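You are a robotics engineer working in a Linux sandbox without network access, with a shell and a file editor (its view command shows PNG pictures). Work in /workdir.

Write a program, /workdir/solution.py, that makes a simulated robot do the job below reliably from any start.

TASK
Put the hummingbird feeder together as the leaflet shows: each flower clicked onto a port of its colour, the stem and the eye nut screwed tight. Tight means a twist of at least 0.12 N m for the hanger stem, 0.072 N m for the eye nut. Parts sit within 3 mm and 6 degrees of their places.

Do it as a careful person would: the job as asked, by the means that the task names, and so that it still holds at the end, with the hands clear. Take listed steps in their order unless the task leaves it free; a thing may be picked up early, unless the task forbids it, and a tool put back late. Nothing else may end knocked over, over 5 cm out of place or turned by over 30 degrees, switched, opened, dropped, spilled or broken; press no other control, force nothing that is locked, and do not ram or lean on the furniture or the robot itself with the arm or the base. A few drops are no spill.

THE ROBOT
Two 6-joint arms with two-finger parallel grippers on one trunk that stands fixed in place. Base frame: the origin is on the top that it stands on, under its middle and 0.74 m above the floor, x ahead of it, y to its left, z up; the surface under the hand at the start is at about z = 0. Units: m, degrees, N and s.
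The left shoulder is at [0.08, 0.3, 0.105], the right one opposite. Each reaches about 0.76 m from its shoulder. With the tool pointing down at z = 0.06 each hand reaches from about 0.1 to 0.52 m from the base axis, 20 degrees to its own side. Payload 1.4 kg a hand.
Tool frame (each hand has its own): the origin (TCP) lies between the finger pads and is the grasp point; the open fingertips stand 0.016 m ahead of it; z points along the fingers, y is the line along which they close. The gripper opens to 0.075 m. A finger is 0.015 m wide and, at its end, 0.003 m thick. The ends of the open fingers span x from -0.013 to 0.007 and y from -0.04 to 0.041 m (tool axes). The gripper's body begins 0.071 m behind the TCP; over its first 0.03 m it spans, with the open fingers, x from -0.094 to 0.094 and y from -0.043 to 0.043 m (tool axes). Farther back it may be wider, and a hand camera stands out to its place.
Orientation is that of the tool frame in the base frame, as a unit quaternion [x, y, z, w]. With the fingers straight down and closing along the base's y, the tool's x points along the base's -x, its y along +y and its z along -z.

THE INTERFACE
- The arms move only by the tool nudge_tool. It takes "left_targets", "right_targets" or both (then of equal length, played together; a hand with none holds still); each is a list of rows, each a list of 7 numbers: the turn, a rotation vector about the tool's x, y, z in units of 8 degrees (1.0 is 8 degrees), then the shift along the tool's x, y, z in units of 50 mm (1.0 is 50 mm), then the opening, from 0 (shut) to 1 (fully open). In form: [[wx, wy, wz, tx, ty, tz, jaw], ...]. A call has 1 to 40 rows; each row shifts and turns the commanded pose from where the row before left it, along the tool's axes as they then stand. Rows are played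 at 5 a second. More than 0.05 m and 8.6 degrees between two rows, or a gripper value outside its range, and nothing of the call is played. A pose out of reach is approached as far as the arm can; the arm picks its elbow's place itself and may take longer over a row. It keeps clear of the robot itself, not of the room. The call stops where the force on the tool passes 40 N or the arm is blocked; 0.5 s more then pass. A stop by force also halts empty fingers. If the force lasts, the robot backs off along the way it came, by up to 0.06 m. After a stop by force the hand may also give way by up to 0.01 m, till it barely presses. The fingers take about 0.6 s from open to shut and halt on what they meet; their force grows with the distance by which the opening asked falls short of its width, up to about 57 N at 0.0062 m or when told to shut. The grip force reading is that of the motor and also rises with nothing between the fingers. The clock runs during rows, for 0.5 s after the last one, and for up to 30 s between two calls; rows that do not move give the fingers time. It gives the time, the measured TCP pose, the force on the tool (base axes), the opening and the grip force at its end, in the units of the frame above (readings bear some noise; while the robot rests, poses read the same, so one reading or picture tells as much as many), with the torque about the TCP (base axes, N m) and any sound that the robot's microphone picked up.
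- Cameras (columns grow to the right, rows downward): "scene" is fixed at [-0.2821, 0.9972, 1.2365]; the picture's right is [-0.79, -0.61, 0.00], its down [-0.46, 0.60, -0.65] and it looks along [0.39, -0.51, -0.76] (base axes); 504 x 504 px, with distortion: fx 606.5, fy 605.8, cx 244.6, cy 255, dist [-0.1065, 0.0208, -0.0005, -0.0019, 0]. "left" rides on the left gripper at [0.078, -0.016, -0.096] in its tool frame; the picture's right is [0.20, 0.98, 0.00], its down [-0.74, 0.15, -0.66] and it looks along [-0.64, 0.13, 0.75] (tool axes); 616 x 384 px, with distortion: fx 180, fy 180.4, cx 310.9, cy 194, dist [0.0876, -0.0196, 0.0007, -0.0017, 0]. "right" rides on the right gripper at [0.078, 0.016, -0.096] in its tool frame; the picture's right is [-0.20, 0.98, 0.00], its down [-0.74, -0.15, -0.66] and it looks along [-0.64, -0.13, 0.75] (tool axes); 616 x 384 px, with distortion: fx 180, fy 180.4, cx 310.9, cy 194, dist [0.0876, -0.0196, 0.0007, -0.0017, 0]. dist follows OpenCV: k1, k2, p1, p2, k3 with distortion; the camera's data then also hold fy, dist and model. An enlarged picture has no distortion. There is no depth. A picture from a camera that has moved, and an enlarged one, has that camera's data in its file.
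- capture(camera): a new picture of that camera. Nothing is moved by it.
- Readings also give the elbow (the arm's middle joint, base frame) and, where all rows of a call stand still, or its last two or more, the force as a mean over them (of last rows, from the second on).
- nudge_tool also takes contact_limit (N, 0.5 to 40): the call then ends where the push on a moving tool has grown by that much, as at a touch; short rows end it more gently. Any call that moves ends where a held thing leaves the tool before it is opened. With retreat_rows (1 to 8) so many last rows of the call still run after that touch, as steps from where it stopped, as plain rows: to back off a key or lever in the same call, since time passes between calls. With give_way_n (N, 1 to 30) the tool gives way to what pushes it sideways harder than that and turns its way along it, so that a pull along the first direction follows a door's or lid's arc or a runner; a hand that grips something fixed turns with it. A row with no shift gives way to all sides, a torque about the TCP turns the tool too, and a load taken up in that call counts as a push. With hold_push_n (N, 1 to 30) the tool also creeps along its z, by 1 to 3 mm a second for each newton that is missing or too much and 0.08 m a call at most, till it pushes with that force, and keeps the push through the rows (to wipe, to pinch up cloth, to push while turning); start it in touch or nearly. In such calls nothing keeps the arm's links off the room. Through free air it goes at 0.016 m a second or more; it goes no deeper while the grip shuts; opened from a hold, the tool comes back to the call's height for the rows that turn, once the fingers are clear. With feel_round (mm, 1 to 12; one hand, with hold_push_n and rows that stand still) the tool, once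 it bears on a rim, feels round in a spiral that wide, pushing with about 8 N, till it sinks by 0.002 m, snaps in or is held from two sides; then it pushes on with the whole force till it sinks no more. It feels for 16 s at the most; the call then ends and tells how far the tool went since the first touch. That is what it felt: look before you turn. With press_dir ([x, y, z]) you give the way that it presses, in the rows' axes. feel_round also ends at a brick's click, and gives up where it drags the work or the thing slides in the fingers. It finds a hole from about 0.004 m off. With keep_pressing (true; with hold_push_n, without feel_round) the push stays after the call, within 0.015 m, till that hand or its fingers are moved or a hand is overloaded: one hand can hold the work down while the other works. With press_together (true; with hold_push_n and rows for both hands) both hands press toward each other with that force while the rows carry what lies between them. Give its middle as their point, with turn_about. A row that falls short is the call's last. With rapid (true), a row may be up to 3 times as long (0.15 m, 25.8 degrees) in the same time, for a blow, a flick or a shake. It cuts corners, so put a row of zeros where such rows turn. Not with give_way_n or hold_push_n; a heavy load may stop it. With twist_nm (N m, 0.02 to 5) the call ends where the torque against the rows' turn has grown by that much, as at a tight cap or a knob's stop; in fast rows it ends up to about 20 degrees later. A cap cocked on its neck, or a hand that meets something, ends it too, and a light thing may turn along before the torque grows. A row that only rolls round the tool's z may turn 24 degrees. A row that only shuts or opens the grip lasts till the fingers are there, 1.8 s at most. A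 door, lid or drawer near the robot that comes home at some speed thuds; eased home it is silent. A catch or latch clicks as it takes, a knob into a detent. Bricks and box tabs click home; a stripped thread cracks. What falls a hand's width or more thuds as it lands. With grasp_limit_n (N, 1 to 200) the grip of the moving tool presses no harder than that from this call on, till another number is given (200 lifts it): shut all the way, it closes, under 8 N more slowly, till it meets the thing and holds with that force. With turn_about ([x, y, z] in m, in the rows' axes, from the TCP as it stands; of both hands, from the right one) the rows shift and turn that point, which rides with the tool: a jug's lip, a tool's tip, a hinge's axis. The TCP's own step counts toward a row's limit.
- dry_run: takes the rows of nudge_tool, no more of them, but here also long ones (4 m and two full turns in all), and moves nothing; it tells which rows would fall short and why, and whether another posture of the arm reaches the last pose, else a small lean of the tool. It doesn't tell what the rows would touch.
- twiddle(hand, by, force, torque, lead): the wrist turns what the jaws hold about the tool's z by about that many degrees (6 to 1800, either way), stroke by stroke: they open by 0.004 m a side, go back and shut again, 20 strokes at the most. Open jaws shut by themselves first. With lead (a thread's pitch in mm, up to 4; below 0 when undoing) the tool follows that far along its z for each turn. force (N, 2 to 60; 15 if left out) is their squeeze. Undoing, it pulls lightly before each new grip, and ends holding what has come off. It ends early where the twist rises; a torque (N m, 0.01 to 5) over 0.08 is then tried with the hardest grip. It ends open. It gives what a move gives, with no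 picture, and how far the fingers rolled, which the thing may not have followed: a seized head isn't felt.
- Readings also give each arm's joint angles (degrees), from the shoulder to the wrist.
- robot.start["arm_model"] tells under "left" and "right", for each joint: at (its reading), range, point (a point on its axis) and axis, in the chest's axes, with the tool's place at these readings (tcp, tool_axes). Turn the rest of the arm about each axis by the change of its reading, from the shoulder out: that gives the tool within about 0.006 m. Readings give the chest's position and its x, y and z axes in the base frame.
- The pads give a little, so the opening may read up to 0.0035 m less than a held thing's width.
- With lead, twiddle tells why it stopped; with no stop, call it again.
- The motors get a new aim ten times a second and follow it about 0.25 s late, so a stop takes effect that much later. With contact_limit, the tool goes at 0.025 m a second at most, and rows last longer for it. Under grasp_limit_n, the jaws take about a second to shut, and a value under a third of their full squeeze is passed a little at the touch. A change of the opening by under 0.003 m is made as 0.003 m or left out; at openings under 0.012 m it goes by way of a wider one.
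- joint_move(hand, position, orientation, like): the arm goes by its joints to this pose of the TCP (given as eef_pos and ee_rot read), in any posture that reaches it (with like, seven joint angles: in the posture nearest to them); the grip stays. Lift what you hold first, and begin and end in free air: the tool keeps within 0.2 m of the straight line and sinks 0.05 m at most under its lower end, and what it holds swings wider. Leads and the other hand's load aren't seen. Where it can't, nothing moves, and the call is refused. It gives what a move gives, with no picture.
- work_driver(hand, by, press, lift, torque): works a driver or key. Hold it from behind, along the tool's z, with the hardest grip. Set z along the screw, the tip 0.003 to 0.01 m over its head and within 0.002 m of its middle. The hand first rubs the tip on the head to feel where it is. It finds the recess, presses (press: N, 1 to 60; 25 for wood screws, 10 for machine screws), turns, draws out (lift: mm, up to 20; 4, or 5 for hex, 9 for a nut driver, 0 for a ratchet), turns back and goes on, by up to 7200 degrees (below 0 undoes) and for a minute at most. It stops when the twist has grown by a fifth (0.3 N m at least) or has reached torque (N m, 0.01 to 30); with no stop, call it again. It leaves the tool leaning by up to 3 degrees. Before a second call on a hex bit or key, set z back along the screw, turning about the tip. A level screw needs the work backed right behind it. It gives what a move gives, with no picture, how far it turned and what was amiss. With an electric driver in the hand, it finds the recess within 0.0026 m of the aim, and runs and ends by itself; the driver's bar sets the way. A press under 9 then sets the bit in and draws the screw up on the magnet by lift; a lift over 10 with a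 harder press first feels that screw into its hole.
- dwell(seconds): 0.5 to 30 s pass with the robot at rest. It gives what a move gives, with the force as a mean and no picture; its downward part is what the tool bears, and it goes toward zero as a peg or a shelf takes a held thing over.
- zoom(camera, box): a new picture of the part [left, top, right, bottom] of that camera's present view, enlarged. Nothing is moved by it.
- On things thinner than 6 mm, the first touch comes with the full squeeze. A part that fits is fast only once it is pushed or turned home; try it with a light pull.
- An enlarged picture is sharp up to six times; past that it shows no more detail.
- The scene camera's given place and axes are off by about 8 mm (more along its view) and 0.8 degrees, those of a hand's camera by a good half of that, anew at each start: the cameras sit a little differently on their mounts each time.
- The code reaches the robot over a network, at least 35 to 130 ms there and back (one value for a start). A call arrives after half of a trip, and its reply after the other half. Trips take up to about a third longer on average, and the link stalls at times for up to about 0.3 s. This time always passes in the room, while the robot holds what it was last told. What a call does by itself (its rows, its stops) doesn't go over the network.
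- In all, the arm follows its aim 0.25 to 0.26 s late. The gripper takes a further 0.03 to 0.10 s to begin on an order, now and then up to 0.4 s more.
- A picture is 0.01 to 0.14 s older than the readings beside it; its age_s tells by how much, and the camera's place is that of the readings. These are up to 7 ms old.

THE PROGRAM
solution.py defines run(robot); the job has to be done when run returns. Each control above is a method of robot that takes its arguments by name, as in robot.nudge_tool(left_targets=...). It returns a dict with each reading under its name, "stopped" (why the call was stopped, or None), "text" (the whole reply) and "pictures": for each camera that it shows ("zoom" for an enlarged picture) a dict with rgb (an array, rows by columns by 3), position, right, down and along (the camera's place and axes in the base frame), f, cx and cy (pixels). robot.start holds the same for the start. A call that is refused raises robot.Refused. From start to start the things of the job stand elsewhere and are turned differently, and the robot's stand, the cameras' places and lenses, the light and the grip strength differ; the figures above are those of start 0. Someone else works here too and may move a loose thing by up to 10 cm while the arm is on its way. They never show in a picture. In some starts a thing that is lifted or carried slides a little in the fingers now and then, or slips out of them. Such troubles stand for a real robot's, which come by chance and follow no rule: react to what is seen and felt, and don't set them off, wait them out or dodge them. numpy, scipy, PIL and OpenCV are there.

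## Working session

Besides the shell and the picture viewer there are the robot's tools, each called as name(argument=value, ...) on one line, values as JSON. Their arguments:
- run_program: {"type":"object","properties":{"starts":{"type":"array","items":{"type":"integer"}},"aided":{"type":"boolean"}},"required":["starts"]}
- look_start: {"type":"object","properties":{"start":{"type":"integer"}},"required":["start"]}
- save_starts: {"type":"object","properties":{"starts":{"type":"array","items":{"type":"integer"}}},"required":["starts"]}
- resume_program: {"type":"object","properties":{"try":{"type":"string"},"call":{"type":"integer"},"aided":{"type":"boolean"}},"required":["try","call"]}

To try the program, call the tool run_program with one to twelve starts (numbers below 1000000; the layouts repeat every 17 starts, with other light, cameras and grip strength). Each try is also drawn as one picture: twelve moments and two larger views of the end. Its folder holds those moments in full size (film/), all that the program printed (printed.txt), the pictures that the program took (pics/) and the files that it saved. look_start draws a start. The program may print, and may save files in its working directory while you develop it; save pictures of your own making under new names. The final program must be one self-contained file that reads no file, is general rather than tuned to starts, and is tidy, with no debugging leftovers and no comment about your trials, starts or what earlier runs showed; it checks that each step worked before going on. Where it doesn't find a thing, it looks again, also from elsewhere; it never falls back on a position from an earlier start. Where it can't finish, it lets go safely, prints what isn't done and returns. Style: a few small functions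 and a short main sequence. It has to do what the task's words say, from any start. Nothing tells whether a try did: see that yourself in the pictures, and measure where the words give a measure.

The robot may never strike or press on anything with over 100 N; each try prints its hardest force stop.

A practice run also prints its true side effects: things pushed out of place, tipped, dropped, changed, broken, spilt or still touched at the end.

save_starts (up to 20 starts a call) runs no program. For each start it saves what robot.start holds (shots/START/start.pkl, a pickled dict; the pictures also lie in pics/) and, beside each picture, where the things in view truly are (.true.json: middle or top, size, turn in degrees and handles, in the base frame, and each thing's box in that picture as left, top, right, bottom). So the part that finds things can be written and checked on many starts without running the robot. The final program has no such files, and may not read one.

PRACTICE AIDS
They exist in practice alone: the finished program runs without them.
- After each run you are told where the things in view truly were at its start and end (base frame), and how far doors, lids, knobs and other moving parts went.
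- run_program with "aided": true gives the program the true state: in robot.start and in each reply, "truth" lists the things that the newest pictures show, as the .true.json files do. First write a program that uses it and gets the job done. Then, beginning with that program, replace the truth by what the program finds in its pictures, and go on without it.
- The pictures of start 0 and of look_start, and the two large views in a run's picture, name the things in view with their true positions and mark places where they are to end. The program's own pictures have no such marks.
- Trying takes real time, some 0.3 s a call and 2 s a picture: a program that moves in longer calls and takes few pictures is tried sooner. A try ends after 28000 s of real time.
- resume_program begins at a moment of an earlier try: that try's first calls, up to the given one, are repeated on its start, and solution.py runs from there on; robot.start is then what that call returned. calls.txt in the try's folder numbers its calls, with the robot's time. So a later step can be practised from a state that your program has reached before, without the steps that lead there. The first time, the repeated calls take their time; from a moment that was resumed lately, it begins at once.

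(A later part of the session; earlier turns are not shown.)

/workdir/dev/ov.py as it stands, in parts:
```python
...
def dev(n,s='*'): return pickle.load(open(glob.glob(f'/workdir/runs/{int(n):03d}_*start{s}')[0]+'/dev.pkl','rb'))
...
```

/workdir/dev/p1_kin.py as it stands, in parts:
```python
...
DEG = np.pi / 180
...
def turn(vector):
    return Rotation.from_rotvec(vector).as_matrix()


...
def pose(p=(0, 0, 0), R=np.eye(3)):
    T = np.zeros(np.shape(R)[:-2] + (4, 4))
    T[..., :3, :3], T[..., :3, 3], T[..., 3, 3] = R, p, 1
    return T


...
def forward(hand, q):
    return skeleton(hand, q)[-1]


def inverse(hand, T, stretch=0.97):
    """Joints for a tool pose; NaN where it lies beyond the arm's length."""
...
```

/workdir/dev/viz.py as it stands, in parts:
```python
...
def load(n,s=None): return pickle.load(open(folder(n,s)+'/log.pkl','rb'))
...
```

```bash
cd /workdir/dev; cat p6_pick.py h_dev.py build.py x1.py ov.py
```

```text
# ------------------------------------------------------------------- picking


class Hold(NamedTuple):
    width: float  # mm between the fingers
    floor: float  # mm: height of the fingers' ends in the part's frame
    reach: float  # mm along the fingers, from the TCP, at which they pinch
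    force: float = 200


HOLDS = {"perch ring": Hold(6, -1, 13), "cover": Hold(26, 8, 9), "basin": Hold(6, 68, 8), "yellow flower": Hold(26.5, 1.5, 12),
         "white flower": Hold(26.5, 1.5, 12), "sealing ring": Hold(24, 0.5, 13, 8), "hanger stem": Hold(22, 61, 8),
         "rain guard": Hold(24, 19.5, 12), "ant moat": Hold(56, 10, 8, 25), "eye nut": Hold(26, 4, 7)}
FINGER_ENDS = np.array([[5, 0, 16], [-4, 0, 16], [-12, 0, 3]]) * MM
GAP = 0.014  # by which the open fingers clear a part


def pinch(hold, yaw, lean, at=(0, 0)):
    """The tool's pose in a part's frame for a hold on the vertical through at."""
    R = tool_axes(yaw, lean)
    tip = R @ [0.001, 0, hold.reach * MM]
    return pose([at[0] - tip[0], at[1] - tip[1], hold.floor * MM - (FINGER_ENDS @ R[2]).min()], R)


def grasps(kind, leans):
    """The ways to take a part."""
    if kind is RING:
        spots = [(a + side, rot(2, a * DEG)[:2, 0] * 0.101) for a in np.add.outer(np.arange(0, 360, 60), (20, 40)).ravel() for side in (90, -90)]
    elif kind is NUT:
        spots = [(a, (-0.006, 0)) for a in (0, 180)]
    else:
        spots = [(a, (0, 0)) for a in (range(18, 360, 36) if kind.period == 72 else range(0, 360, 20))]
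    return [pinch(HOLDS[kind.name], yaw * DEG, lean * DEG, at) for yaw, at in spots for lean in leans]


def awkwardness(scene, arm, T, opening, rise=0.04, carried=(), ignore=()):
    """How badly a tool pose, and the way down to it, suit an arm; infinite where they cannot be had."""
    q = np.array([arm.joints(lifted(T, height)) for height in (0, rise)])
    margin = joint_margin(q)
    if margin < 0:
        return np.inf
    gap = clearance(scene, arm, q, opening, carried, ignore).min()
    bend = q[0, 2] / DEG
    return np.inf if gap < -0.002 else (max(0, 0.02 - gap) * 250 + max(0, 6 - margin) / 4 + slant(-T[:3, 2]) / (15 * DEG)
                                        + (q[0, 5] / (70 * DEG)) ** 2 + max(0, -15 - bend) / 15)


def best_seat(scene, arm, part, grip, seats, rise):
    """Cost and pose of the seat at which the arm best sets down a part that it holds."""
    opening = HOLDS[part.kind.name].width * MM + GAP
    ignore = [other for other in scene.parts if other is part or other.mounted]
    return min(((awkwardness(scene, arm, seat @ inv(grip), opening, rise, ignore=ignore), seat) for seat in seats), key=lambda entry: entry[0])


def turned(seat, step=20):
    return [seat @ pose(R=rot(2, a * DEG)) for a in range(0, 360, step)]


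def plan_pick(scene, part, seats, rise, arms, leans=(0, 8, 16, 24, 32, -8)):
    """The arm and grasp that suit both the place where a part lies and one of its seats."""
    opening = HOLDS[part.kind.name].width * MM + GAP
    options = [(awkwardness(scene, arm, part.pose @ grasp, opening, ignore=[part]), arm, grasp) for arm in arms for grasp in grasps(part.kind, leans)]
    best = np.inf, None, None
    for cost, arm, grasp in sorted(options, key=lambda entry: entry[0]):
        if cost < best[0]:
            best = min(best, (cost + best_seat(scene, arm, part, inv(grasp), seats, rise)[0], arm, grasp), key=lambda entry: entry[0])
    return best


def park(scene, arm):
    goal = look_out(35 * SIDE[arm.hand]) + np.array([0, -10, 8, -4, 0, 0]) * DEG
    if abs(arm.q - goal).max() > 5 * DEG:
        travel(scene, arm, goal)


def extent(kind):
    """The middle of a part in its frame, and a radius round it that holds all of it."""
    corners = np.vstack([piece for _, pieces in kind.shape for piece in pieces])
    middle = (corners.min(0) + corners.max(0)) / 2
    return middle, np.linalg.norm(corners - middle, axis=1).max()


def nearest_turn(T, reference, period):
    """Of the poses in which a part looks the same, the one turned least from the reference."""
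    angle = heading((inv(reference) @ T)[:, 0])
    return T @ pose(R=rot(2, (wrapped(angle, period * DEG) if period else 0) - angle))


def look_at(arm, part, doubt=0.008):
    """Correct a part's pose from a close picture; False if it is not there."""
    middle, radius = extent(part.kind)
    picture = arm.photo(apply(part.pose, middle), radius + 2 * doubt)
    T, _, score = match(picture, part.kind, part.pose, (0.01, 0.01, 0.002, 0.008, 0.008, 0.5), doubt)
    if score > 0.55:
        part.pose = nearest_turn(pose(T[:3, 3], rot(2, heading(T[:, 0]))), part.pose, part.kind.period)
    return score > 0.55


def settle(arm, T, tolerance=0.001, tries=3):
    for _ in range(tries):
        slide(arm, T)
        if np.linalg.norm(apply(arm.tool(), FINGERTIPS.mean(0)) - apply(T, FINGERTIPS.mean(0))) < tolerance:
            break


def look_at_held(arm, picture=None):
    """Correct the pose of the held part in the tool's frame; gives the score of the fit."""
    kind, guess = arm.held.kind, arm.tool() @ arm.grip
    middle, radius = extent(kind)
    picture = picture or arm.photo(apply(guess, middle), radius + 0.008)
    T, _, score = fit(picture, kind.shape, guess, (0.003, 0.003, 0.002, 0.03, 0.03, 0.1), 0.005)
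    arm.grip = inv(arm.tool()) @ T
    return score


def pick(scene, part, seats, rise):
    hold = HOLDS[part.kind.name]
    cost, arm, grasp = plan_pick(scene, part, seats, rise, scene.arms)
    if arm is None:
        raise Failed("no way to take the " + part.kind.name)
    park(scene, scene.other(arm))
    arm.opening = FULL_OPENING
    travel(scene, arm, arm.joints(lifted(part.pose @ grasp, 0.04)))
    if not look_at(arm, part):
        raise Failed("the %s is not there" % part.kind.name)
    arm.opening = hold.width * MM + GAP
    slide(arm, lifted(part.pose @ grasp, 0.016))
    look_at(arm, part, 0.004)
    settle(arm, part.pose @ grasp, 0.0015, 2)
    set_jaws(arm, 0, grasp_limit_n=hold.force)
    arm.held, arm.grip = part, inv(arm.tool()) @ part.pose
    slide(arm, lifted(arm.tool(), 0.03))
    look_at_held(arm)
    return arm


# ===================================================================== dev hooks
import pickle, base64, zlib, traceback, time as _time
np.set_printoptions(precision=1, suppress=True, linewidth=200)
DEV = dict(calls=0, shots=[], log=[], t=0, quiet=True, names={})
def say(*a): print('[%d %.0fs]' % (DEV['calls'], DEV['t']), *a)
def mm(v): return np.round(np.asarray(v) * 1e3, 1)
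def show(e): return '%s %s' % (mm(e[:3]), np.round(e[3:] / DEG, 1))
def extra(r): return ' | '.join(l for l in r['text'].split('\n') if not l.startswith(('left_', 'right_', 'chest', 'time', 'left joints', 'right joints')))
class Proxy:
    def __init__(s, robot): s._r, s.start, s.Refused = robot, robot.start, robot.Refused
    def __getattr__(s, name):
        f = getattr(s._r, name)
        def call(**k):
            DEV['calls'] += 1; r = f(**k); DEV['t'] = r.get('time_s', DEV['t'])
            if name != 'zoom':
                DEV['log'].append(dict(n=DEV['calls'], name=name, args=k, r={a: b for a, b in r.items() if a != 'pictures'}, aims={a.hand: (a.aim, a.way) for a in DEV['scene'].arms}))
                if extra(r) or r['stopped']: say('  ~', name, r['stopped'], extra(r)[:330])
            return r
        return call
_photo = Arm.photo
def photo(s, *a, **k):
    p = _photo(s, *a, **k); p.n = DEV['calls']; p.fits = []; DEV['shots'].append(p); return p
Arm.photo = photo
_fit = fit
def fit(picture, shape, guess, spread, doubt=0.008, screen=0):
    r = _fit(picture, shape, guess, spread, doubt, screen)
    if not DEV['quiet'] and hasattr(picture, 'fits'):
        name = next((k.name for k in list(globals().values()) if isinstance(k, Kind) and k.shape[0][1] is shape[0][1]), shape[0][0])
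        picture.fits = [f for f in picture.fits if f[0] != name] + [(name, shape, r[0], r[2], guess, spread, doubt, r[1])]
    return r
def kinds(): return {k.name: k for k in list(globals().values()) if isinstance(k, Kind)}
def checkpoint(scene, tag):
    parts = scene.parts
    st = dict(leaflet=scene.leaflet, parts=[{**vars(p), 'kind': p.kind.name} for p in parts], calls=DEV['calls'],
              extra={k: v for k, v in vars(scene).items() if k not in ('robot', 'parts', 'leaflet', 'left', 'right', 'arms')},
              arms=[{**{k: v for k, v in vars(a).items() if k not in ('robot', 'reply')}, 'held': parts.index(a.held) if a.held else None} for a in scene.arms])
    pickle.dump(st, open('ck_%s.pkl' % tag, 'wb')); say('CHECKPOINT', tag)
def restore(scene):
    st = pickle.loads(zlib.decompress(base64.b64decode(STATE))); scene.leaflet = st['leaflet']; DEV['calls'] = st['calls']; vars(scene).update(st['extra'])
    for d in st['parts']:
        p = Part(None, None); vars(p).update(d); p.kind = kinds()[d['kind']]; scene.parts.append(p)
    for a, d in zip(scene.arms, st['arms']):
        vars(a).update(d); a.held = None if d['held'] is None else scene.parts[d['held']]
def dump():
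    out = [dict(n=p.n, rgb=p.rgb.astype(np.uint8), f=p.f, cx=p.centre[0], cy=p.centre[1], camera=p.camera, hand=p.hand, q=p.q, fits=p.fits) for p in DEV['shots']]
    pickle.dump(dict(shots=out, log=DEV['log'], errors={a.hand: a.errors for a in DEV['scene'].arms}), open('dev.pkl', 'wb'))
def dev_run(robot, body):
    scene = DEV['scene'] = Scene(Proxy(robot))
    try:
        if STATE: restore(scene)
        body(scene)
    except Exception:
        print(traceback.format_exc()[-900:])
    finally:
        dump()
def traced(name, after=None):
    f = globals()[name]
    def g(*a, **k):
        r = f(*a, **k)
        if after: after(r, *a, **k)
        return r
    globals()[name] = g
def tipx(arm, T): return show(pose_error(arm.tool(), T))
import sys,glob,base64,zlib,pickle
# usage: build.py experiment.py [run start checkpoint]
src=''.join(open(f).read() for f in sorted(glob.glob('/workdir/dev/p[1-9]*.py')))
if len(sys.argv)>1:
    st=''
    if len(sys.argv)>2:
        d=glob.glob(f'/workdir/runs/{int(sys.argv[2]):03d}_*start{sys.argv[3]}*')[0]; raw=open(f'{d}/ck_{sys.argv[4]}.pkl','rb').read()
        st=base64.b64encode(zlib.compress(raw)).decode(); print(d,'call',pickle.loads(raw)['calls'])
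    src+=open('/workdir/dev/h_dev.py').read()+f'STATE={st!r}\n'+open(sys.argv[1]).read()
open('/workdir/solution.py','w').write(src); compile(src,'solution.py','exec')
traced('slide',lambda r,arm,T,*a,**k: say('slide err',tipx(arm,T),'F',arm.reply[arm.hand+'_contact_force']))
traced('travel',lambda r,scene,arm,goal,*a,**k: say('travel',arm.hand,goal/DEG,'err',tipx(arm,arm.tool(goal))))
traced('look_at',lambda r,arm,part,*a,**k: say('look',part.kind.name,r,mm(part.place)))
traced('look_at_held',lambda r,arm,*a,**k: say('held %.2f'%r,'width',mm(arm.width),mm(arm.grip[:3,3]),'axis',mm((arm.tool()@arm.grip)[:2,2])*.0573))
def body(scene):
    if not STATE:
        survey(scene); checkpoint(scene,'survey')
    DEV['quiet']=False
    for a in scene.arms: say(a.hand,a.errors[:6]/DEG,mm(a.errors[12:15]))
    basin,ring=scene.of(BASIN)[0],scene.of(RING)[0]; basin.mounted=True
    seats=turned(lifted(basin.pose,.0303),10)
    arm=pick(scene,ring,seats,.07); checkpoint(scene,'ring_held')
    cost,seat=best_seat(scene,arm,ring,arm.grip,seats,.07)
    travel(scene,arm,arm.joints(lifted(seat,.07)@inv(arm.grip)),.6)
    for h in (.03,.016,.016):
        p=arm.photo(); look_at_held(arm,p)
        T,_,sc=fit(p,BASIN.shape,basin.pose,(.01,.01,.003,.01,.01,.5),.008,silhouette(p,RING.shape[0][1],arm.tool()@arm.grip)[2])
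        seat=nearest_turn(lifted(pose(T[:3,3]),.0303),arm.tool()@arm.grip,0); basin.pose=pose(T[:3,3])
        say('basin %.2f'%sc,mm(T[:3,3]),'ring-seat',show(pose_error(arm.tool()@arm.grip,seat)))
        slide(arm,lifted(seat,h)@inv(arm.grip))
    checkpoint(scene,'ring_over')
    slide(arm,lifted(seat,-.002)@inv(arm.grip),.1); look_at_held(arm,arm.photo()); say('ring-seat',show(pose_error(arm.tool()@arm.grip,seat)))
    set_jaws(arm,.02); ring.pose=seat; ring.mounted=True; arm.held=None
    slide(arm,lifted(arm.tool(),.06)); look_at(arm,ring); checkpoint(scene,'ring_done')
def run(robot): dev_run(robot,body)
from dv import *
# usage: ov.py run start [call numbers | a-b] : overlays of fits
def dev(n,s='*'): return pickle.load(open(glob.glob(f'/workdir/runs/{int(n):03d}_*start{s}')[0]+'/dev.pkl','rb'))
def pic_of(d):
    p=Picture(d,d['camera'],d['hand'],d['q']); p.n=d['n']; p.fits=d['fits']; return p
if __name__=='__main__':
    D=dev(sys.argv[1],sys.argv[2]); sel=set(); sc=.8; cols=3
    for a in sys.argv[3:]:
        if a[0]=='s': sc=float(a[1:])
        elif a[0]=='c': cols=int(a[1:])
        else: sel|=set(range(int(a.split('-')[0]),int(a.split('-')[-1])+1))
    out=[]
    for d in D['shots']:
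        if d['n'] in sel or (not sel and d['fits']):
            p=pic_of(d); out.append(('%d %s '%(d['n'],d['hand'][0])+' '.join('%s %.2f'%(f[0][:6],f[3]) for f in d['fits']),draw(p,[(f[1],f[2]) for f in d['fits']],sc)))
    sheet(out[:18],cols=cols)
```

```bash
cd /workdir/dev; cat dv.py viz.py lay.py | head -120; ls /workdir/runs/009*/ /workdir/runs/009*/film; cat /workdir/runs/009*/printed.txt; cat /workdir/runs/009*/calls.txt | tail -30
```

```text
import pickle,sys,glob,json,re,time
for _f in sorted(glob.glob('/workdir/dev/p[1-8]*.py')): exec(open(_f).read())
from viz import *
from scipy.optimize import least_squares
np.set_printoptions(precision=2,suppress=True,linewidth=200)
def campose(p): return pose(p['position'],Rotation.from_matrix(np.array([p['right'],p['down'],p['along']]).T).as_matrix())
def draw(pic,items,scale=1,crop=None):
    im=cv2.resize(pic.rgb.astype(np.uint8),None,fx=scale,fy=scale,interpolation=cv2.INTER_CUBIC); U=[]
    for shape,T in items:
        for c,pieces in shape:
            P,N=outline(pic,pieces,T); u=(pic.pixels(P)+.5)*scale-.5; U.append(u)
            for v in u: cv2.circle(im,(int(v[0]*16),int(v[1]*16)),8,(0,0,255) if c!='black' else (0,255,255),-1,cv2.LINE_AA,4)
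    if crop:
        c=np.vstack(U).mean(0).astype(int); im=cv2.getRectSubPix(im,crop,(float(c[0]),float(c[1])))
    return im
def truth(s):
    allt=[]
    for c in ['scene','left','right']:
        for t in json.load(open(f'/workdir/shots/{s%17}/pics/000_{c}.true.json'))['things']:
            if not any(t['name']==u['name'] and t['centre']==u['centre'] for u in allt): allt.append(t)
    return allt
def geomfit(views,make,p0,free,spread=(.003,.003,.003,.004,.004,.05),iters=5,doubt=.004):
    """views: list of (picture,T guess). Fits shape parameters jointly with poses."""
    p=dict(p0); Ts=[fit(pic,make(p),T,(.01,.01,.01)+tuple(spread[3:]),doubt)[0] for pic,T in views]
    for it in range(iters):
        obs=[]; sh=make(p)
        for (pic,G),T in zip(views,Ts):
            o=[]
            for gi,(c,pieces) in enumerate(sh):
                P,N=outline(pic,pieces,T)
                if not len(P): continue
                off,ok=edge_offsets(pic,c,pic.pixels(P),N,5 if it<2 else 3); ok&=~np.isnan(off)
                # express samples as combination of two corners
                pts,(a,b),_=silhouette(pic,pieces,T); d=pts[b]-pts[a]; t=np.clip(((P[:,None]-pts[a])*d).sum(-1)/((d*d).sum(-1)+1e-18),0,1)
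                k=np.argmin(np.linalg.norm(pts[a]+t[...,None]*d-P[:,None],axis=-1),1); t=t[np.arange(len(k)),k]
                o.append((gi,a[k][ok],b[k][ok],t[ok,None],N[ok],(pic.pixels(P)+N*off[:,None])[ok]))
            obs.append(o)
        def res(x):
            q=dict(p); q.update({k:p[k]+x[6*len(Ts)+i] for i,k in enumerate(free)}); V=[np.vstack(g[1]) for g in make(q)]; R=[]
            for n,((pic,G),T,o) in enumerate(zip(views,Ts,obs)):
                T=nudged(T,x[6*n:6*n+6]*[1e-3,1e-3,1e-3,1e-2,1e-2,1e-2])
                for gi,a,b,t,N,Q in o: R.append(((pic.pixels(apply(T,V[gi][a]*(1-t)+V[gi][b]*t))-Q)*N).sum(1))
                R.append(pose_error(T,G)/spread*.5)
            R.append(x[6*len(Ts):]/5); return np.concatenate(R)
        r=least_squares(res,np.zeros(6*len(Ts)+len(free)),loss='cauchy',f_scale=1 if it<2 else .5,max_nfev=8,diff_step=None)
        Ts=[nudged(T,r.x[6*n:6*n+6]*[1e-3,1e-3,1e-3,1e-2,1e-2,1e-2]) for n,T in enumerate(Ts)]
        p.update({k:p[k]+r.x[6*len(Ts)+i] for i,k in enumerate(free)})
    print('n',len(r.fun),'med',np.median(abs(r.fun)).round(3),{k:round(float(p[k]),2) for k in free},'dz',np.array([(T-G)[2,3] for T,(_,G) in zip(Ts,views)])*1e3)
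    return p,Ts
import pickle,sys,numpy as np,cv2,glob
def folder(n,s=None): return glob.glob(f'/workdir/runs/{int(n):03d}_start{"*" if s is None else s}')[0]
def load(n,s=None): return pickle.load(open(folder(n,s)+'/log.pkl','rb'))
def sheet(items,path='/tmp/a.png',cols=3,scale=1.0):
    ims=[]
    for tag,im in items:
        im=np.ascontiguousarray(im[...,::-1].copy())
        if scale!=1: im=cv2.resize(im,None,fx=scale,fy=scale,interpolation=cv2.INTER_AREA if scale<1 else cv2.INTER_CUBIC)
        cv2.putText(im,str(tag),(4,14),0,0.45,(255,0,255),1,cv2.LINE_AA); ims.append(im)
    h=max(i.shape[0] for i in ims);w=max(i.shape[1] for i in ims)
    rows=(len(ims)+cols-1)//cols
    W=np.zeros((h*rows,w*cols,3),np.uint8)
    for j,im in enumerate(ims): W[h*(j//cols):h*(j//cols)+im.shape[0],w*(j%cols):w*(j%cols)+im.shape[1]]=im
    cv2.imwrite(path,W)
import json,numpy as np,cv2
def truth(s):
    allt=[]
    for c in ['scene','left','right']:
        for t in json.load(open(f'/workdir/shots/{s}/pics/000_{c}.true.json'))['things']:
            if not any(t['name']==u['name'] and t['centre']==u['centre'] for u in allt): allt.append(t)
    return allt
if __name__=='__main__':
    RAD={'nectar basin':.083,'perch ring':.104,'feeder cover':.079,'sealing ring':.012,'rain guard':.06,'ant moat':.028,'yellow feeding flower':.014,'white feeding flower':.014,'hanger stem':.013,'eye nut':.02}
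    COL={'nectar basin':(255,255,255),'perch ring':(0,0,255),'feeder cover':(0,0,200),'sealing ring':(0,0,0),'rain guard':(0,160,0),'ant moat':(80,0,255),'yellow feeding flower':(0,255,255),'white feeding flower':(255,255,255),'hanger stem':(0,150,220),'eye nut':(255,100,0)}
    S=270; ims=[]
    for s in range(17):
        im=np.full((int(.9*S),int(1.75*S),3),130,np.uint8); u=lambda x,y:(int((.88-y)*S),int((.78-x)*S))
        for y in(.3,-.3): cv2.circle(im,u(.06,y),int(.045*S),(50,50,50),-1); cv2.circle(im,u(.06,y),int(.48*S),(100,100,100),1)
        cv2.circle(im,u(0,0),int(.05*S),(50,50,50),-1)
        T=truth(s)
        for t in T:
            x,y,_=t['centre']
            if t['name'] in RAD: cv2.circle(im,u(x,y),int(RAD[t['name']]*S),COL[t['name']],2 if t['name']=='perch ring' else -1)
            elif t['name']=='leaflet':
                a=np.radians(t['yaw']); R=np.array([[np.cos(a),-np.sin(a)],[np.sin(a),np.cos(a)]]); P=np.array([[.21,.0965],[.21,-.0965],[-.21,-.0965],[-.21,.0965]])@R.T+[x,y]
                cv2.polylines(im,[np.array([u(*p) for p in P])],True,(255,200,200),1)
        cv2.putText(im,f'{s} n={len(T)}',(4,14),0,.5,(0,0,0),1); ims.append(cv2.copyMakeBorder(im,1,1,1,1,0))
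    ims.append(ims[0]*0)
    cv2.imwrite('/tmp/a.png',np.vstack([np.hstack(ims[i:i+3]) for i in range(0,18,3)]))
/workdir/runs/009_start12/:
calls.txt
ck_ring_done.pkl
ck_ring_held.pkl
ck_ring_over.pkl
ck_survey.pkl
dev.pkl
film
film.png
pics
printed.txt
solution.py

/workdir/runs/009_start12/film:
00_0s.png
01_6s.png
02_12s.png
03_17s.png
04_22s.png
05_28s.png
06_57s.png
07_62s.png
08_67s.png
09_76s.png
10_83s.png
11_87s.png
[34 28s] CHECKPOINT survey
[34 28s] left [ 0.3  0.1  0.1 -0.6  0.3 -0. ] [ 0.4  3.1 -2.3]
[34 28s] right [-0.6  0.5  0.4  2.4  2.2  2.1] [ 1.5  3.  -2.8]
[35 56s] travel right [-35. -10.   8. -10.   0.   0.] err [ 3.4 -2.5  4.7] [-0.3 -1.1  0.2]
[36 62s] travel left [ 10.6   6.6  24.3 -29.7  -0.3   0.8] err [-4.   2.3 -1.5] [0.6 0.8 0.4]
[37 62s] look perch ring True [310.6 248.7   0.5]
[38 64s] slide err [2.3 3.1 1.6] [ 0.5 -0.3 -0.1] F [-4.3, 0.2, 0.5]
[39 64s] look perch ring True [311.3 247.6   1.9]
[40 67s] slide err [-2.7  2.1  0.6] [0.6 0.4 0.3] F [-5.6, 0.2, 1.2]
[41 68s] slide err [-2.4  2.2  0.5] [ 0.4  0.3 -0.3] F [-4.0, -0.4, 0.5]
[43 71s] slide err [-0.9 -0.6 -4.2] [-0.   0.6  0. ] F [0.8, 0.3, -2.6]
[44 71s] held 0.87 width 4.8 [   0.7 -100.7   15.1] axis [0.5 0.2]
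[44 71s] CHECKPOINT ring_held
[45 76s] travel left [-39.9  26.1 -15.1  -9.5  -0.8   2.9] err [-0.5  2.3 -3.8] [ 1.2  0.3 -0.1]
[46 76s] held 0.80 width 4.8 [   0.9 -100.7   15.3] axis [ 0.4 -1.2]
[46 76s] basin 0.94 [252.    5.1   1.3] ring-seat [-2.  -0.8 63.3] [1.2 0.4 0. ]
[47 78s] slide err [-0.1  0.1 -0.9] [ 0.5 -0.  -0.4] F [3.4, -3.7, 0.6]
[48 78s] held 0.77 width 4.8 [   1.  -100.6   15.2] axis [-0.1 -0.7]
[48 78s] basin 0.94 [252.4   3.6   1.6] ring-seat [-1.   2.2 28. ] [ 0.7 -0.1 -0. ]
[49 79s] slide err [1.1 1.3 0.7] [ 0.3 -0.3 -0.3] F [-0.4, -0.7, 0.9]
[50 79s] held 0.76 width 4.8 [   0.9 -100.6   15.4] axis [-0.4 -0.3]
[50 79s] basin 0.87 [252.1   3.5   0.8] ring-seat [ 1.1  1.8 16.6] [ 0.3 -0.4 -0. ]
[51 81s] slide err [1.6 1.2 0.3] [ 0.3 -0.5 -0. ] F [-0.8, 0.7, 1.6]
[51 81s] CHECKPOINT ring_over
[52 83s] slide err [0.3 0.8 2.6] [ 0.  -0.2 -0.1] F [2.1, -2.2, 5.4]
[53 83s] held 0.63 width 4.8 [   0.9 -100.6   15. ] axis [-0.2  0. ]
[53 83s] ring-seat [0.3 0.9 0.7] [-0.  -0.2  0.5]
[55 87s] slide err [-0.8 -0.2 -3.2] [ 0.1  0.4 -0.1] F [0.5, 0.2, -2.2]
[56 87s] look perch ring True [250.8   4.4  32.4]
[56 87s] CHECKPOINT ring_done
27 25.1 s nudge_tool
28 25.2 s zoom
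29 25.3 s zoom
30 25.4 s zoom
31 25.6 s zoom
32 28.2 s nudge_tool
33 28.2 s zoom
34 28.4 s zoom
35 56.5 s nudge_tool
36 61.6 s nudge_tool
37 61.7 s zoom
38 64.1 s nudge_tool
39 64.2 s zoom
40 67.3 s nudge_tool
41 68.5 s nudge_tool
42 69.5 s nudge_tool
43 71.0 s nudge_tool
44 71.1 s zoom
45 76.0 s nudge_tool
46 76.1 s zoom
47 77.9 s nudge_tool
48 78.0 s zoom
49 79.4 s nudge_tool
50 79.5 s zoom
51 80.8 s nudge_tool
52 82.7 s nudge_tool
53 82.8 s zoom
54 84.7 s nudge_tool
55 86.7 s nudge_tool
56 86.8 s zoom
```

View /workdir/start0/pics/000_scene.png

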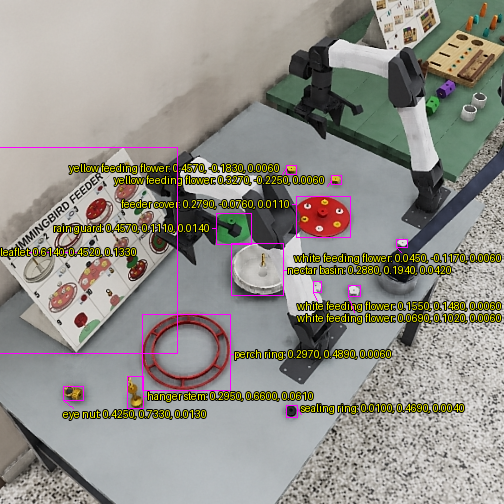

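```bash
cd /workdir/dev; python3 lay.py; cp /tmp/a.png /tmp/lay.png; cat /workdir/shots/0/pics/000_scene.true.json | head -c 2500; ls /workdir/runs/*/pics | head -80; ls /workdir/*.png /workdir/dev/*.png /tmp/*.png
```

```text
{"time_s": 0.0, "things": [{"name": "nectar basin", "centre": [0.288, 0.194, 0.042], "size": [0.166, 0.166, 0.084], "yaw": -93.0, "tilt": 0, "foot_top_z": [0.0, 0.084], "box": [231, 243, 283, 295]}, {"name": "perch ring", "centre": [0.297, 0.489, 0.006], "size": [0.208, 0.208, 0.011], "yaw": -83.0, "tilt": 0, "foot_top_z": [0.0, 0.011], "box": [142, 314, 230, 390]}, {"name": "feeder cover", "centre": [0.279, -0.076, 0.011], "size": [0.158, 0.158, 0.022], "yaw": -96.0, "tilt": 0, "foot_top_z": [0.0, 0.022], "box": [296, 196, 350, 237]}, {"name": "sealing ring", "centre": [0.01, 0.469, 0.004], "size": [0.024, 0.023, 0.008], "yaw": -52.0, "tilt": 0, "foot_top_z": [0.0, 0.008], "box": [286, 405, 297, 417]}, {"name": "rain guard", "centre": [0.457, 0.111, 0.014], "size": [0.12, 0.12, 0.028], "yaw": -86.0, "tilt": 0, "foot_top_z": [0.0, 0.028], "box": [216, 213, 251, 244]}, {"name": "ant moat", "centre": [0.441, -0.027, 0.013], "size": [0.056, 0.056, 0.026], "yaw": -74.0, "tilt": 0, "foot_top_z": [0.0, 0.026]}, {"name": "yellow feeding flower", "centre": [0.575, -0.065, 0.006], "size": [0.028, 0.027, 0.011], "yaw": 72.0, "tilt": 0, "foot_top_z": [0.0, 0.011]}, {"name": "white feeding flower", "centre": [0.045, -0.117, 0.006], "size": [0.028, 0.027, 0.011], "yaw": -17.0, "tilt": 0, "foot_top_z": [0.0, 0.011], "box": [396, 239, 407, 247]}, {"name": "yellow feeding flower", "centre": [0.327, -0.225, 0.006], "size": [0.028, 0.027, 0.011], "yaw": -50.0, "tilt": 0, "foot_top_z": [0.0, 0.011], "box": [331, 175, 341, 184]}, {"name": "white feeding flower", "centre":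 [0.155, 0.148, 0.006], "size": [0.028, 0.027, 0.011], "yaw": -115.0, "tilt": 0, "foot_top_z": [0.0, 0.011], "box": [313, 281, 321, 292]}, {"name": "yellow feeding flower", "centre": [0.457, -0.183, 0.006], "size": [0.028, 0.027, 0.011], "yaw": 39.0, "tilt": 0, "foot_top_z": [0.0, 0.011], "box": [286, 165, 296, 174]}, {"name": "white feeding flower", "centre": [0.069, 0.102, 0.006], "size": [0.028, 0.027, 0.011], "yaw": -110.0, "tilt": 0, "foot_top_z": [0.0, 0.011], "box": [348, 285, 360, 296]}, {"name": "hanger stem", "centre": [0.295, 0.66, 0.061], "size": [0.026, 0.026, 0.121], "yaw": -90.0, "tilt": 0, "foot_top_z": [0.0, 0.121], "box": [127, 376, 143, 408]}, {"name": "eye nut", "centre": [0.425, 0.733, 0.013], "size": [0.028, 0.026, 0.041], "yaw": 108.0, "tilt": 90, "foot_top_z": [0.0, 0.026], "box": [63, 386, 83, 400]}, {"name": "leaflet", "centre": [0.614, 0.452, 0.133], "size": [0.42, 0.193, 0.265], "y/workdir/runs/002_start0/pics:
000_left.json
000_left.png
000_right.json
000_right.png
000_scene.json
000_scene.png
001_zoom.json
001_zoom.png
002_zoom.json
002_zoom.png
003_zoom.json
003_zoom.png
004_zoom.json
004_zoom.png
005_zoom.json
005_zoom.png
006_zoom.json
006_zoom.png
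007_zoom.json
007_zoom.png
008_zoom.json
008_zoom.png
009_zoom.json
009_zoom.png
010_zoom.json
010_zoom.png
011_zoom.json
011_zoom.png
012_left.json
012_left.png

/workdir/runs/003_start0/pics:
000_left.json
000_left.png
000_right.json
000_right.png
000_scene.json
000_scene.png
036_left.json
036_left.png
037_zoom.json
037_zoom.png

/workdir/runs/004_start12/pics:
000_left.json
000_left.png
000_right.json
000_right.png
000_scene.json
000_scene.png
006_right.json
006_right.png
007_zoom.json
007_zoom.png
009_right.json
009_right.png
010_zoom.json
010_zoom.png
012_right.json
012_right.png
013_zoom.json
013_zoom.png
016_right.json
016_right.png
017_zoom.json
017_zoom.png
019_right.json
019_right.png
020_zoom.json
020_zoom.png
022_right.json
022_right.png
023_zoom.json
023_zoom.png
026_right.json
026_right.png
027_zoom.json
027_zoom.png
029_right.json
/tmp/a.png
/tmp/b.png
/tmp/lay.png
/tmp/sheet0.png
/tmp/sheet1.pngls: cannot access '/workdir/*.png': No such file or directory
ls: cannot access '/workdir/dev/*.png': No such file or directory
```

View /tmp/lay.png

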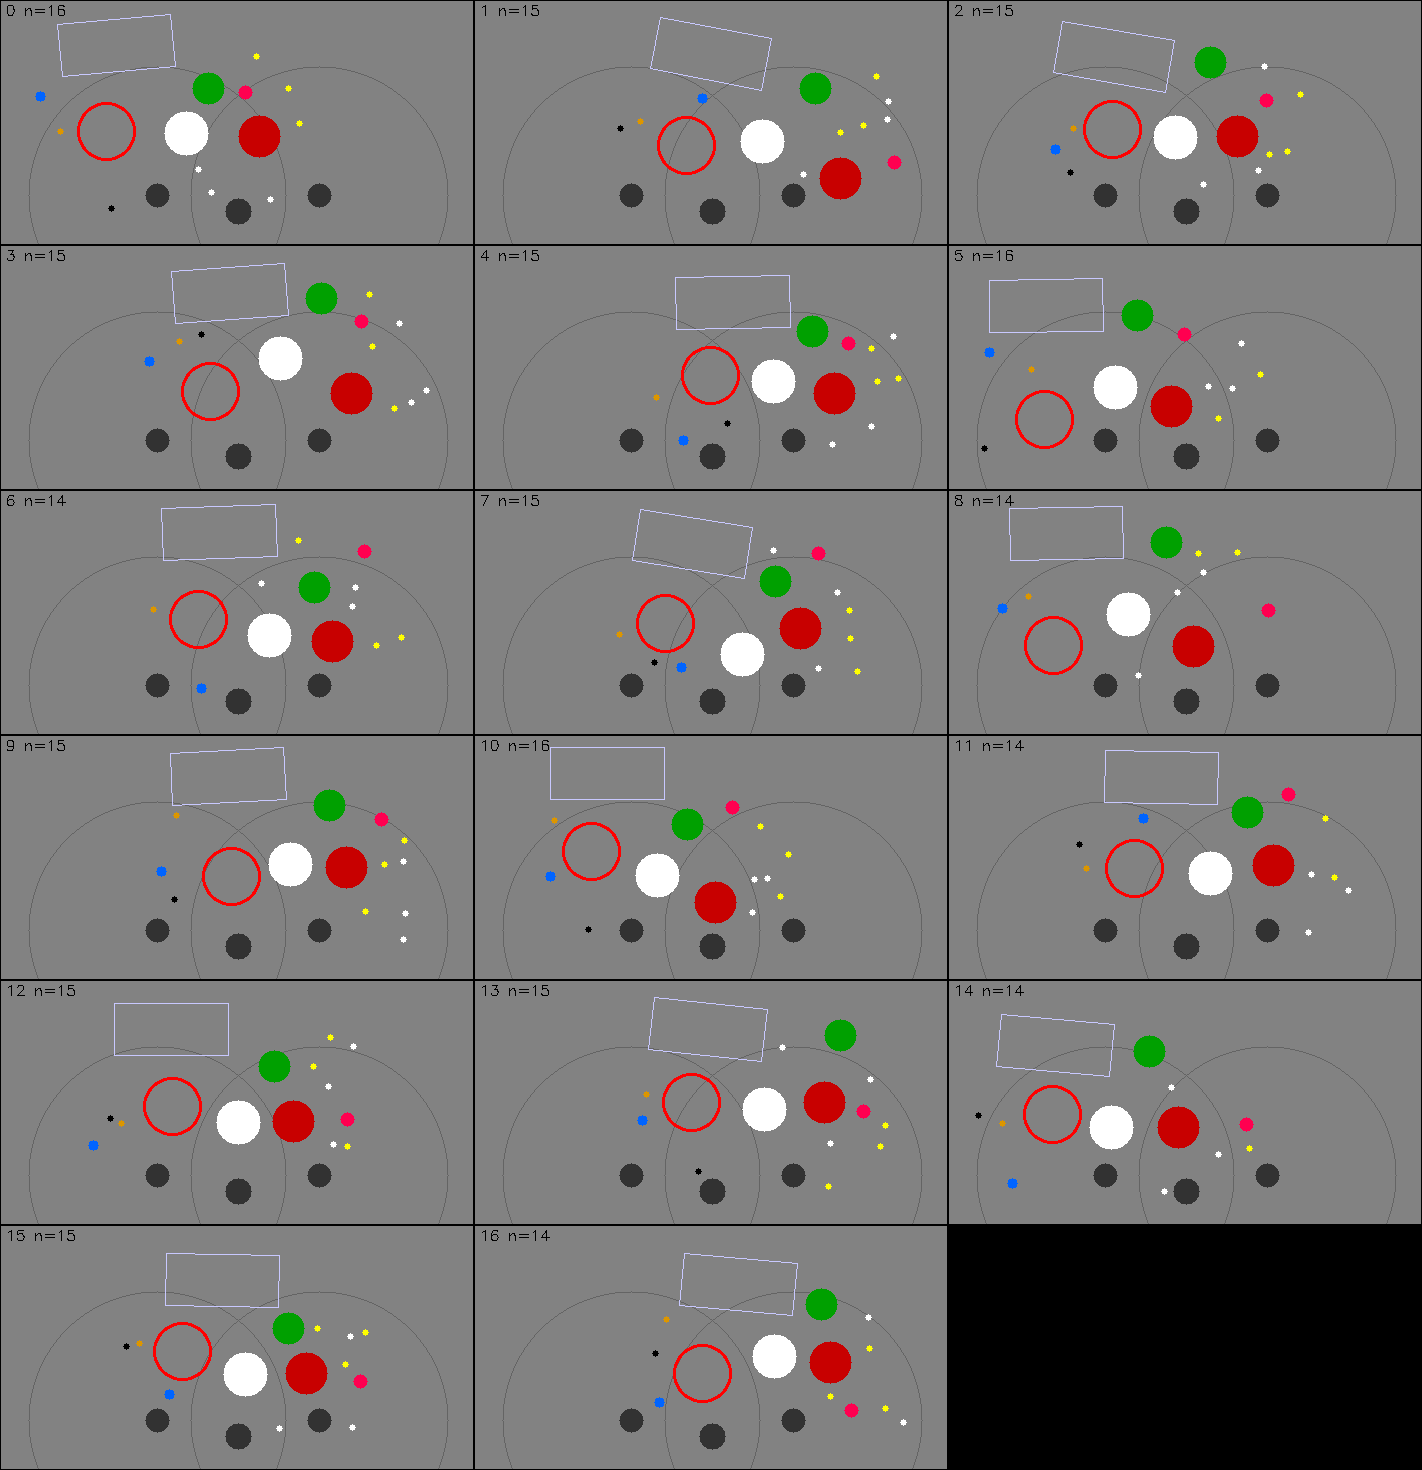

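```bash
cd /workdir/dev; cat > t11.py <<'E'
from ov import *
D=dev(sys.argv[1],sys.argv[2])
def qof(r,h): return inverse(h,pose(r[h+'_eef_pos'],Rotation.from_quat(r[h+'_ee_rot']).as_matrix()),1)
h=sys.argv[3]
import pickle
st=pickle.load(open(f'/workdir/shots/{int(sys.argv[2])%17}/start.pkl','rb'))
C=forward(h,qof(st,h)); prev=qof(st,h); pc=prev
for l in D['log']:
    rows=l['args'].get(h+'_targets')
    if not rows: continue
    for r in rows:
        r=np.array(r); C=C@pose(r[3:6]*.05,turn(r[:3]*8*DEG))
    q=qof(l['r'],h); c=inverse(h,C,1)
    print(l['n'],len(rows),'dq',(q-prev)/DEG,'dcmd',(c-pc)/DEG,'cmd-q',(c-q)/DEG); prev=q; pc=c
E
python3 t11.py 9 12 left; cat kfit.py | head -40; cat e3.py | head -60
```

```text
1 8 dq [  0.62 -25.37  13.43   5.76   0.34  -0.96] dcmd [  0.73 -26.01  14.57   5.68   1.04  -1.54] cmd-q [ 0.1  -0.63  1.14 -0.08  0.71 -0.58]
2 14 dq [-54.72   0.45   1.21  -1.68   0.43 -90.36] dcmd [-55.07   1.94   0.5   -2.38   0.16 -90.51] cmd-q [-0.25  0.86  0.43 -0.77  0.43 -0.73]
5 10 dq [-0.11 -0.13 -0.36  1.02 -0.44 90.36] dcmd [-0.34 -1.78 -1.62  2.41 -1.09 91.97] cmd-q [-0.48 -0.8  -0.83  0.62 -0.21  0.88]
10 10 dq [-0.17 -0.04 -0.17 -0.29  0.36 89.93] dcmd [-0.02  0.    0.07 -1.48  1.09 90.1 ] cmd-q [-0.32 -0.76 -0.59 -0.58  0.52  1.05]
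13 8 dq [54.82 -0.42  0.2  -0.86  0.34  1.34] dcmd [55.57 -0.32 -0.15  0.03 -0.6   0.  ] cmd-q [ 0.42 -0.66 -0.94  0.31 -0.42 -0.29]
16 10 dq [  0.36   0.46  -0.1    1.28   0.01 -90.91] dcmd [  0.03   1.8    0.03   1.47   0.08 -91.44] cmd-q [ 0.09  0.68 -0.82  0.5  -0.36 -0.83]
21 10 dq [ -0.23   0.16  -0.27  -0.41  -0.09 -90.34] dcmd [ -0.45   0.    -0.01  -1.58  -0.   -90.27] cmd-q [-0.13  0.52 -0.56 -0.67 -0.27 -0.76]
24 8 dq [55.56 -0.86 -0.82 -0.38 -0.29 -0.56] dcmd [55.7  -1.78 -0.86  0.06 -0.17 -0.2 ] cmd-q [ 0.01 -0.39 -0.61 -0.23 -0.15 -0.4 ]
27 10 dq [-0.99  0.64  0.58  0.98  0.04 90.58] dcmd [-1.05  1.85  1.62  1.53  0.11 91.61] cmd-q [-0.04  0.83  0.44  0.32 -0.09  0.63]
32 10 dq [ 0.39  0.34 -0.01 -0.3  -0.19 89.85] dcmd [ 0.45  0.   -0.01 -1.44 -0.09 90.05] cmd-q [ 0.02  0.49  0.44 -0.82  0.02  0.83]
36 21 dq [-44.21   6.26  24.79 -23.74   0.46 -88.76] dcmd [-44.11   6.7   24.82 -22.24   0.97 -89.11] cmd-q [0.12 0.93 0.48 0.68 0.53 0.49]
38 9 dq [ -3.36   8.13  -4.95  -4.2   -0.34 -16.72] dcmd [ -3.85   8.04  -6.08  -5.59  -1.17 -17.82] cmd-q [-0.37  0.84 -0.65 -0.72 -0.3  -0.61]
40 12 dq [ -7.76   8.32  -7.28  -0.31  -0.01 -21.68] dcmd [ -7.83   8.6   -7.46  -0.61  -0.09 -21.89] cmd-q [-0.44  1.11 -0.83 -1.02 -0.38 -0.82]
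41 3 dq [ 0.02 -0.06  0.08 -0.09 -0.14 -0.6 ] dcmd [-0.1   0.18 -0.25 -0.09 -0.07 -0.19] cmd-q [-0.57  1.35 -1.16 -1.02 -0.31 -0.41]
42 1 dq [-0.02  0.15 -0.22  0.11 -0.11 -0.23] dcmd [-0. -0.  0. -0.  0.  0.] cmd-q [-0.54  1.2  -0.94 -1.12 -0.2  -0.18]
43 5 dq [-0.07 -1.41 -4.11  6.14 -0.03  0.07] dcmd [-0.08 -4.   -4.24  8.31 -0.    0.08] cmd-q [-0.56 -1.39 -1.07  1.05 -0.17 -0.16]
45 20 dq [-39.63   5.01 -23.11  18.57   0.1   41.08] dcmd [-39.01   7.22 -21.4   18.24   0.44  42.05] cmd-q [0.06 0.82 0.63 0.72 0.17 0.81]
47 6 dq [ 0.32 -0.28  8.34 -8.76 -0.2  -0.68] dcmd [  0.55  -2.44   8.77 -10.53  -0.97  -2.12] cmd-q [ 0.29 -1.34  1.07 -1.06 -0.6  -0.62]
49 4 dq [ 0.15  0.41  2.17 -3.02 -0.19 -0.41] dcmd [-0.1   2.6   2.18 -3.07 -0.19 -0.25] cmd-q [ 0.04  0.85  1.07 -1.1  -0.6  -0.47]
51 3 dq [-0.02  0.11  0.09 -0.31  0.04  0.02] dcmd [ 0.    0.25 -0.   -0.13 -0.08 -0.  ] cmd-q [ 0.06  0.99  0.99 -0.92 -0.72 -0.49]
52 7 dq [-0.03  0.58  2.79 -3.28 -0.4  -0.08] dcmd [ 0.02  0.77  3.03 -3.79  0.02 -0.02] cmd-q [ 0.11  1.18  1.22 -1.43 -0.29 -0.42]
54 1 dq [-0.07 -0.07 -0.01  0.12  0.11  0.07] dcmd [0. 0. 0. 0. 0. 0.] cmd-q [ 0.18  1.25  1.23 -1.55 -0.4  -0.49]
55 7 dq [  0.05  -1.01 -11.42  12.86  -0.16  -0.16] dcmd [ -0.09  -3.74 -13.2   14.73  -0.     0.07] cmd-q [ 0.04 -1.48 -0.56  0.32 -0.24 -0.26]
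import pickle,sys
exec(open('p1_kin.py').read())
from scipy.optimize import least_squares
np.set_printoptions(precision=2,suppress=True,linewidth=200)
def camnom(hand):
    s=SIDE[hand]; r=unit([.2025*s,.9793,0]); a=unit([-.6423,.1324*s,.755]); r=unit(r-a*(r@a))
    return pose([.078,-.0162*s,-.0965],np.array([r,np.cross(a,r),a]).T)
def getq(e):
    j,k=e['r'][e['hand']+'_joint angles'],SIDE[e['hand']]
    return np.array([-k*j[0],j[1],j[3]-90,j[4]-90,k*(j[5]-90),k*j[6]])*DEG
def grav(hand,q):
    sh,el,kn,wr,T=skeleton(hand,q); sw=rot(2,q[0]); out=sw[:,0]; lat=sw[:,1]
    com=apply(T,[-.03,0,-.1]); ms=[((sh+el)/2,1.2),((el+kn)/2,1.0),(kn,.45),(wr,.4),(com,.75)]
    def tq(p,ax,k): return sum(m*9.81*np.cross(c-p,-UP)@ax for c,m in ms[k:])
    ha=sw@rot(1,q[1]+q[2]+q[3])
    return np.array([0,tq(sh,lat,0),tq(el,lat,1),tq(kn,lat,3),tq(wr,ha[:,0],4),tq(wr,-T[:3,2],4)])
groups=[]
for f in ['pnp7_9.pkl','pnp7_5.pkl','pnp7_2.pkl','pnp4.pkl']:
    D=pickle.load(open(f,'rb'))
    for h in ('left','right'):
        G=[e for e in D if e['hand']==h and e['n']>90 and e['med']<.4 and np.sqrt(np.trace(e['C'][:3,:3]))<.006]
        groups.append((f,h,G))
def resid(h,G,fn):
    R=[]
    for e in G:
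        T=fn(e); d=inv(T)@e['true']   # = moved(x) in cam frame
        x=np.r_[d[:3,3],turn_vector(d[:3,:3])]
        C=e['C']*.5**2+np.diag([.0003**2]*3+[.001**2]*3)
        R.append(np.linalg.solve(np.linalg.cholesky(C),x))
    return np.array(R)
def ptres(h,G,fn):
    # error of a table point ~ 0.15 m ahead of camera
    return np.array([apply(fn(e),[0,-.05,.15])-apply(e['true'],[0,-.05,.15]) for e in G])*1e3
def model(h,x,use):
    def fn(e):
        q=getq(e); q2=q+x[:6]*DEG
        if 'sag' in use: q2=q2+x[12:18]*DEG*grav(h,q)
        if 'gain' in use: q2=q2+x[18:24]*q*.01
        if 'back' in use and e.get('dir') is not None: q2=q2+x[24:30]*DEG*e['dir']
        T=forward(h,q2)@nudged(camnom(h),np.r_[x[6:9]*MM,x[9:12]*DEG])
def run(robot):
    L,R=Arm(robot,'left'),Arm(robot,'right'); rng=np.random.default_rng(int(robot.start['pictures']['scene']['f']*10))
    try:
        for A in (L,R): A.zoom('tips',[311,172],3.5)
        go([(A,inverse(A.hand,pose(A.r[A.hand+'_eef_pos']+np.array([0,0,.08]),tool_axes(bearing(A.hand,A.r[A.hand+'_eef_pos']),25*DEG))) ) for A in (L,R)])
        for az in (-75,-30,15,60,100):
            go([(A,np.array([SIDE[A.hand]*az,-8,-12,-6,0,0])*DEG) for A in (L,R)],'survey')
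            for A in (L,R): A.shot('survey')
        for k in range(16):
            pairs=[]
            for A in (L,R):
                while True:
                    az=rng.uniform(-60,50)*DEG*SIDE[A.hand]; r=rng.uniform(.15,.42); p=arm_base(A.hand)+[r*np.cos(az),r*np.sin(az),rng.uniform(.15,.22) if A is L else rng.uniform(.115,.2)]
                    if p[0]>.36 or p[1]*SIDE[A.hand]<.13: continue
                    q=inverse(A.hand,pose(p,tool_axes(az+rng.uniform(-100,100)*DEG,rng.uniform(-5,35)*DEG)))
                    if joint_margin(q)<0: continue
                    path=np.linspace(A.q,q,12); T=forward(A.hand,path)
                    if self_clear(A.hand,path)>.015 and T[:,2,3].min()>(.148 if A is L else .112) and T[:,0,3].max()<.4 and skeleton(A.hand,q)[3][1]*SIDE[A.hand]>.13: break
                pairs.append((A,q))
            go(pairs,'rand')
            for A in (L,R): A.shot('rand')
    finally:
        save()
```

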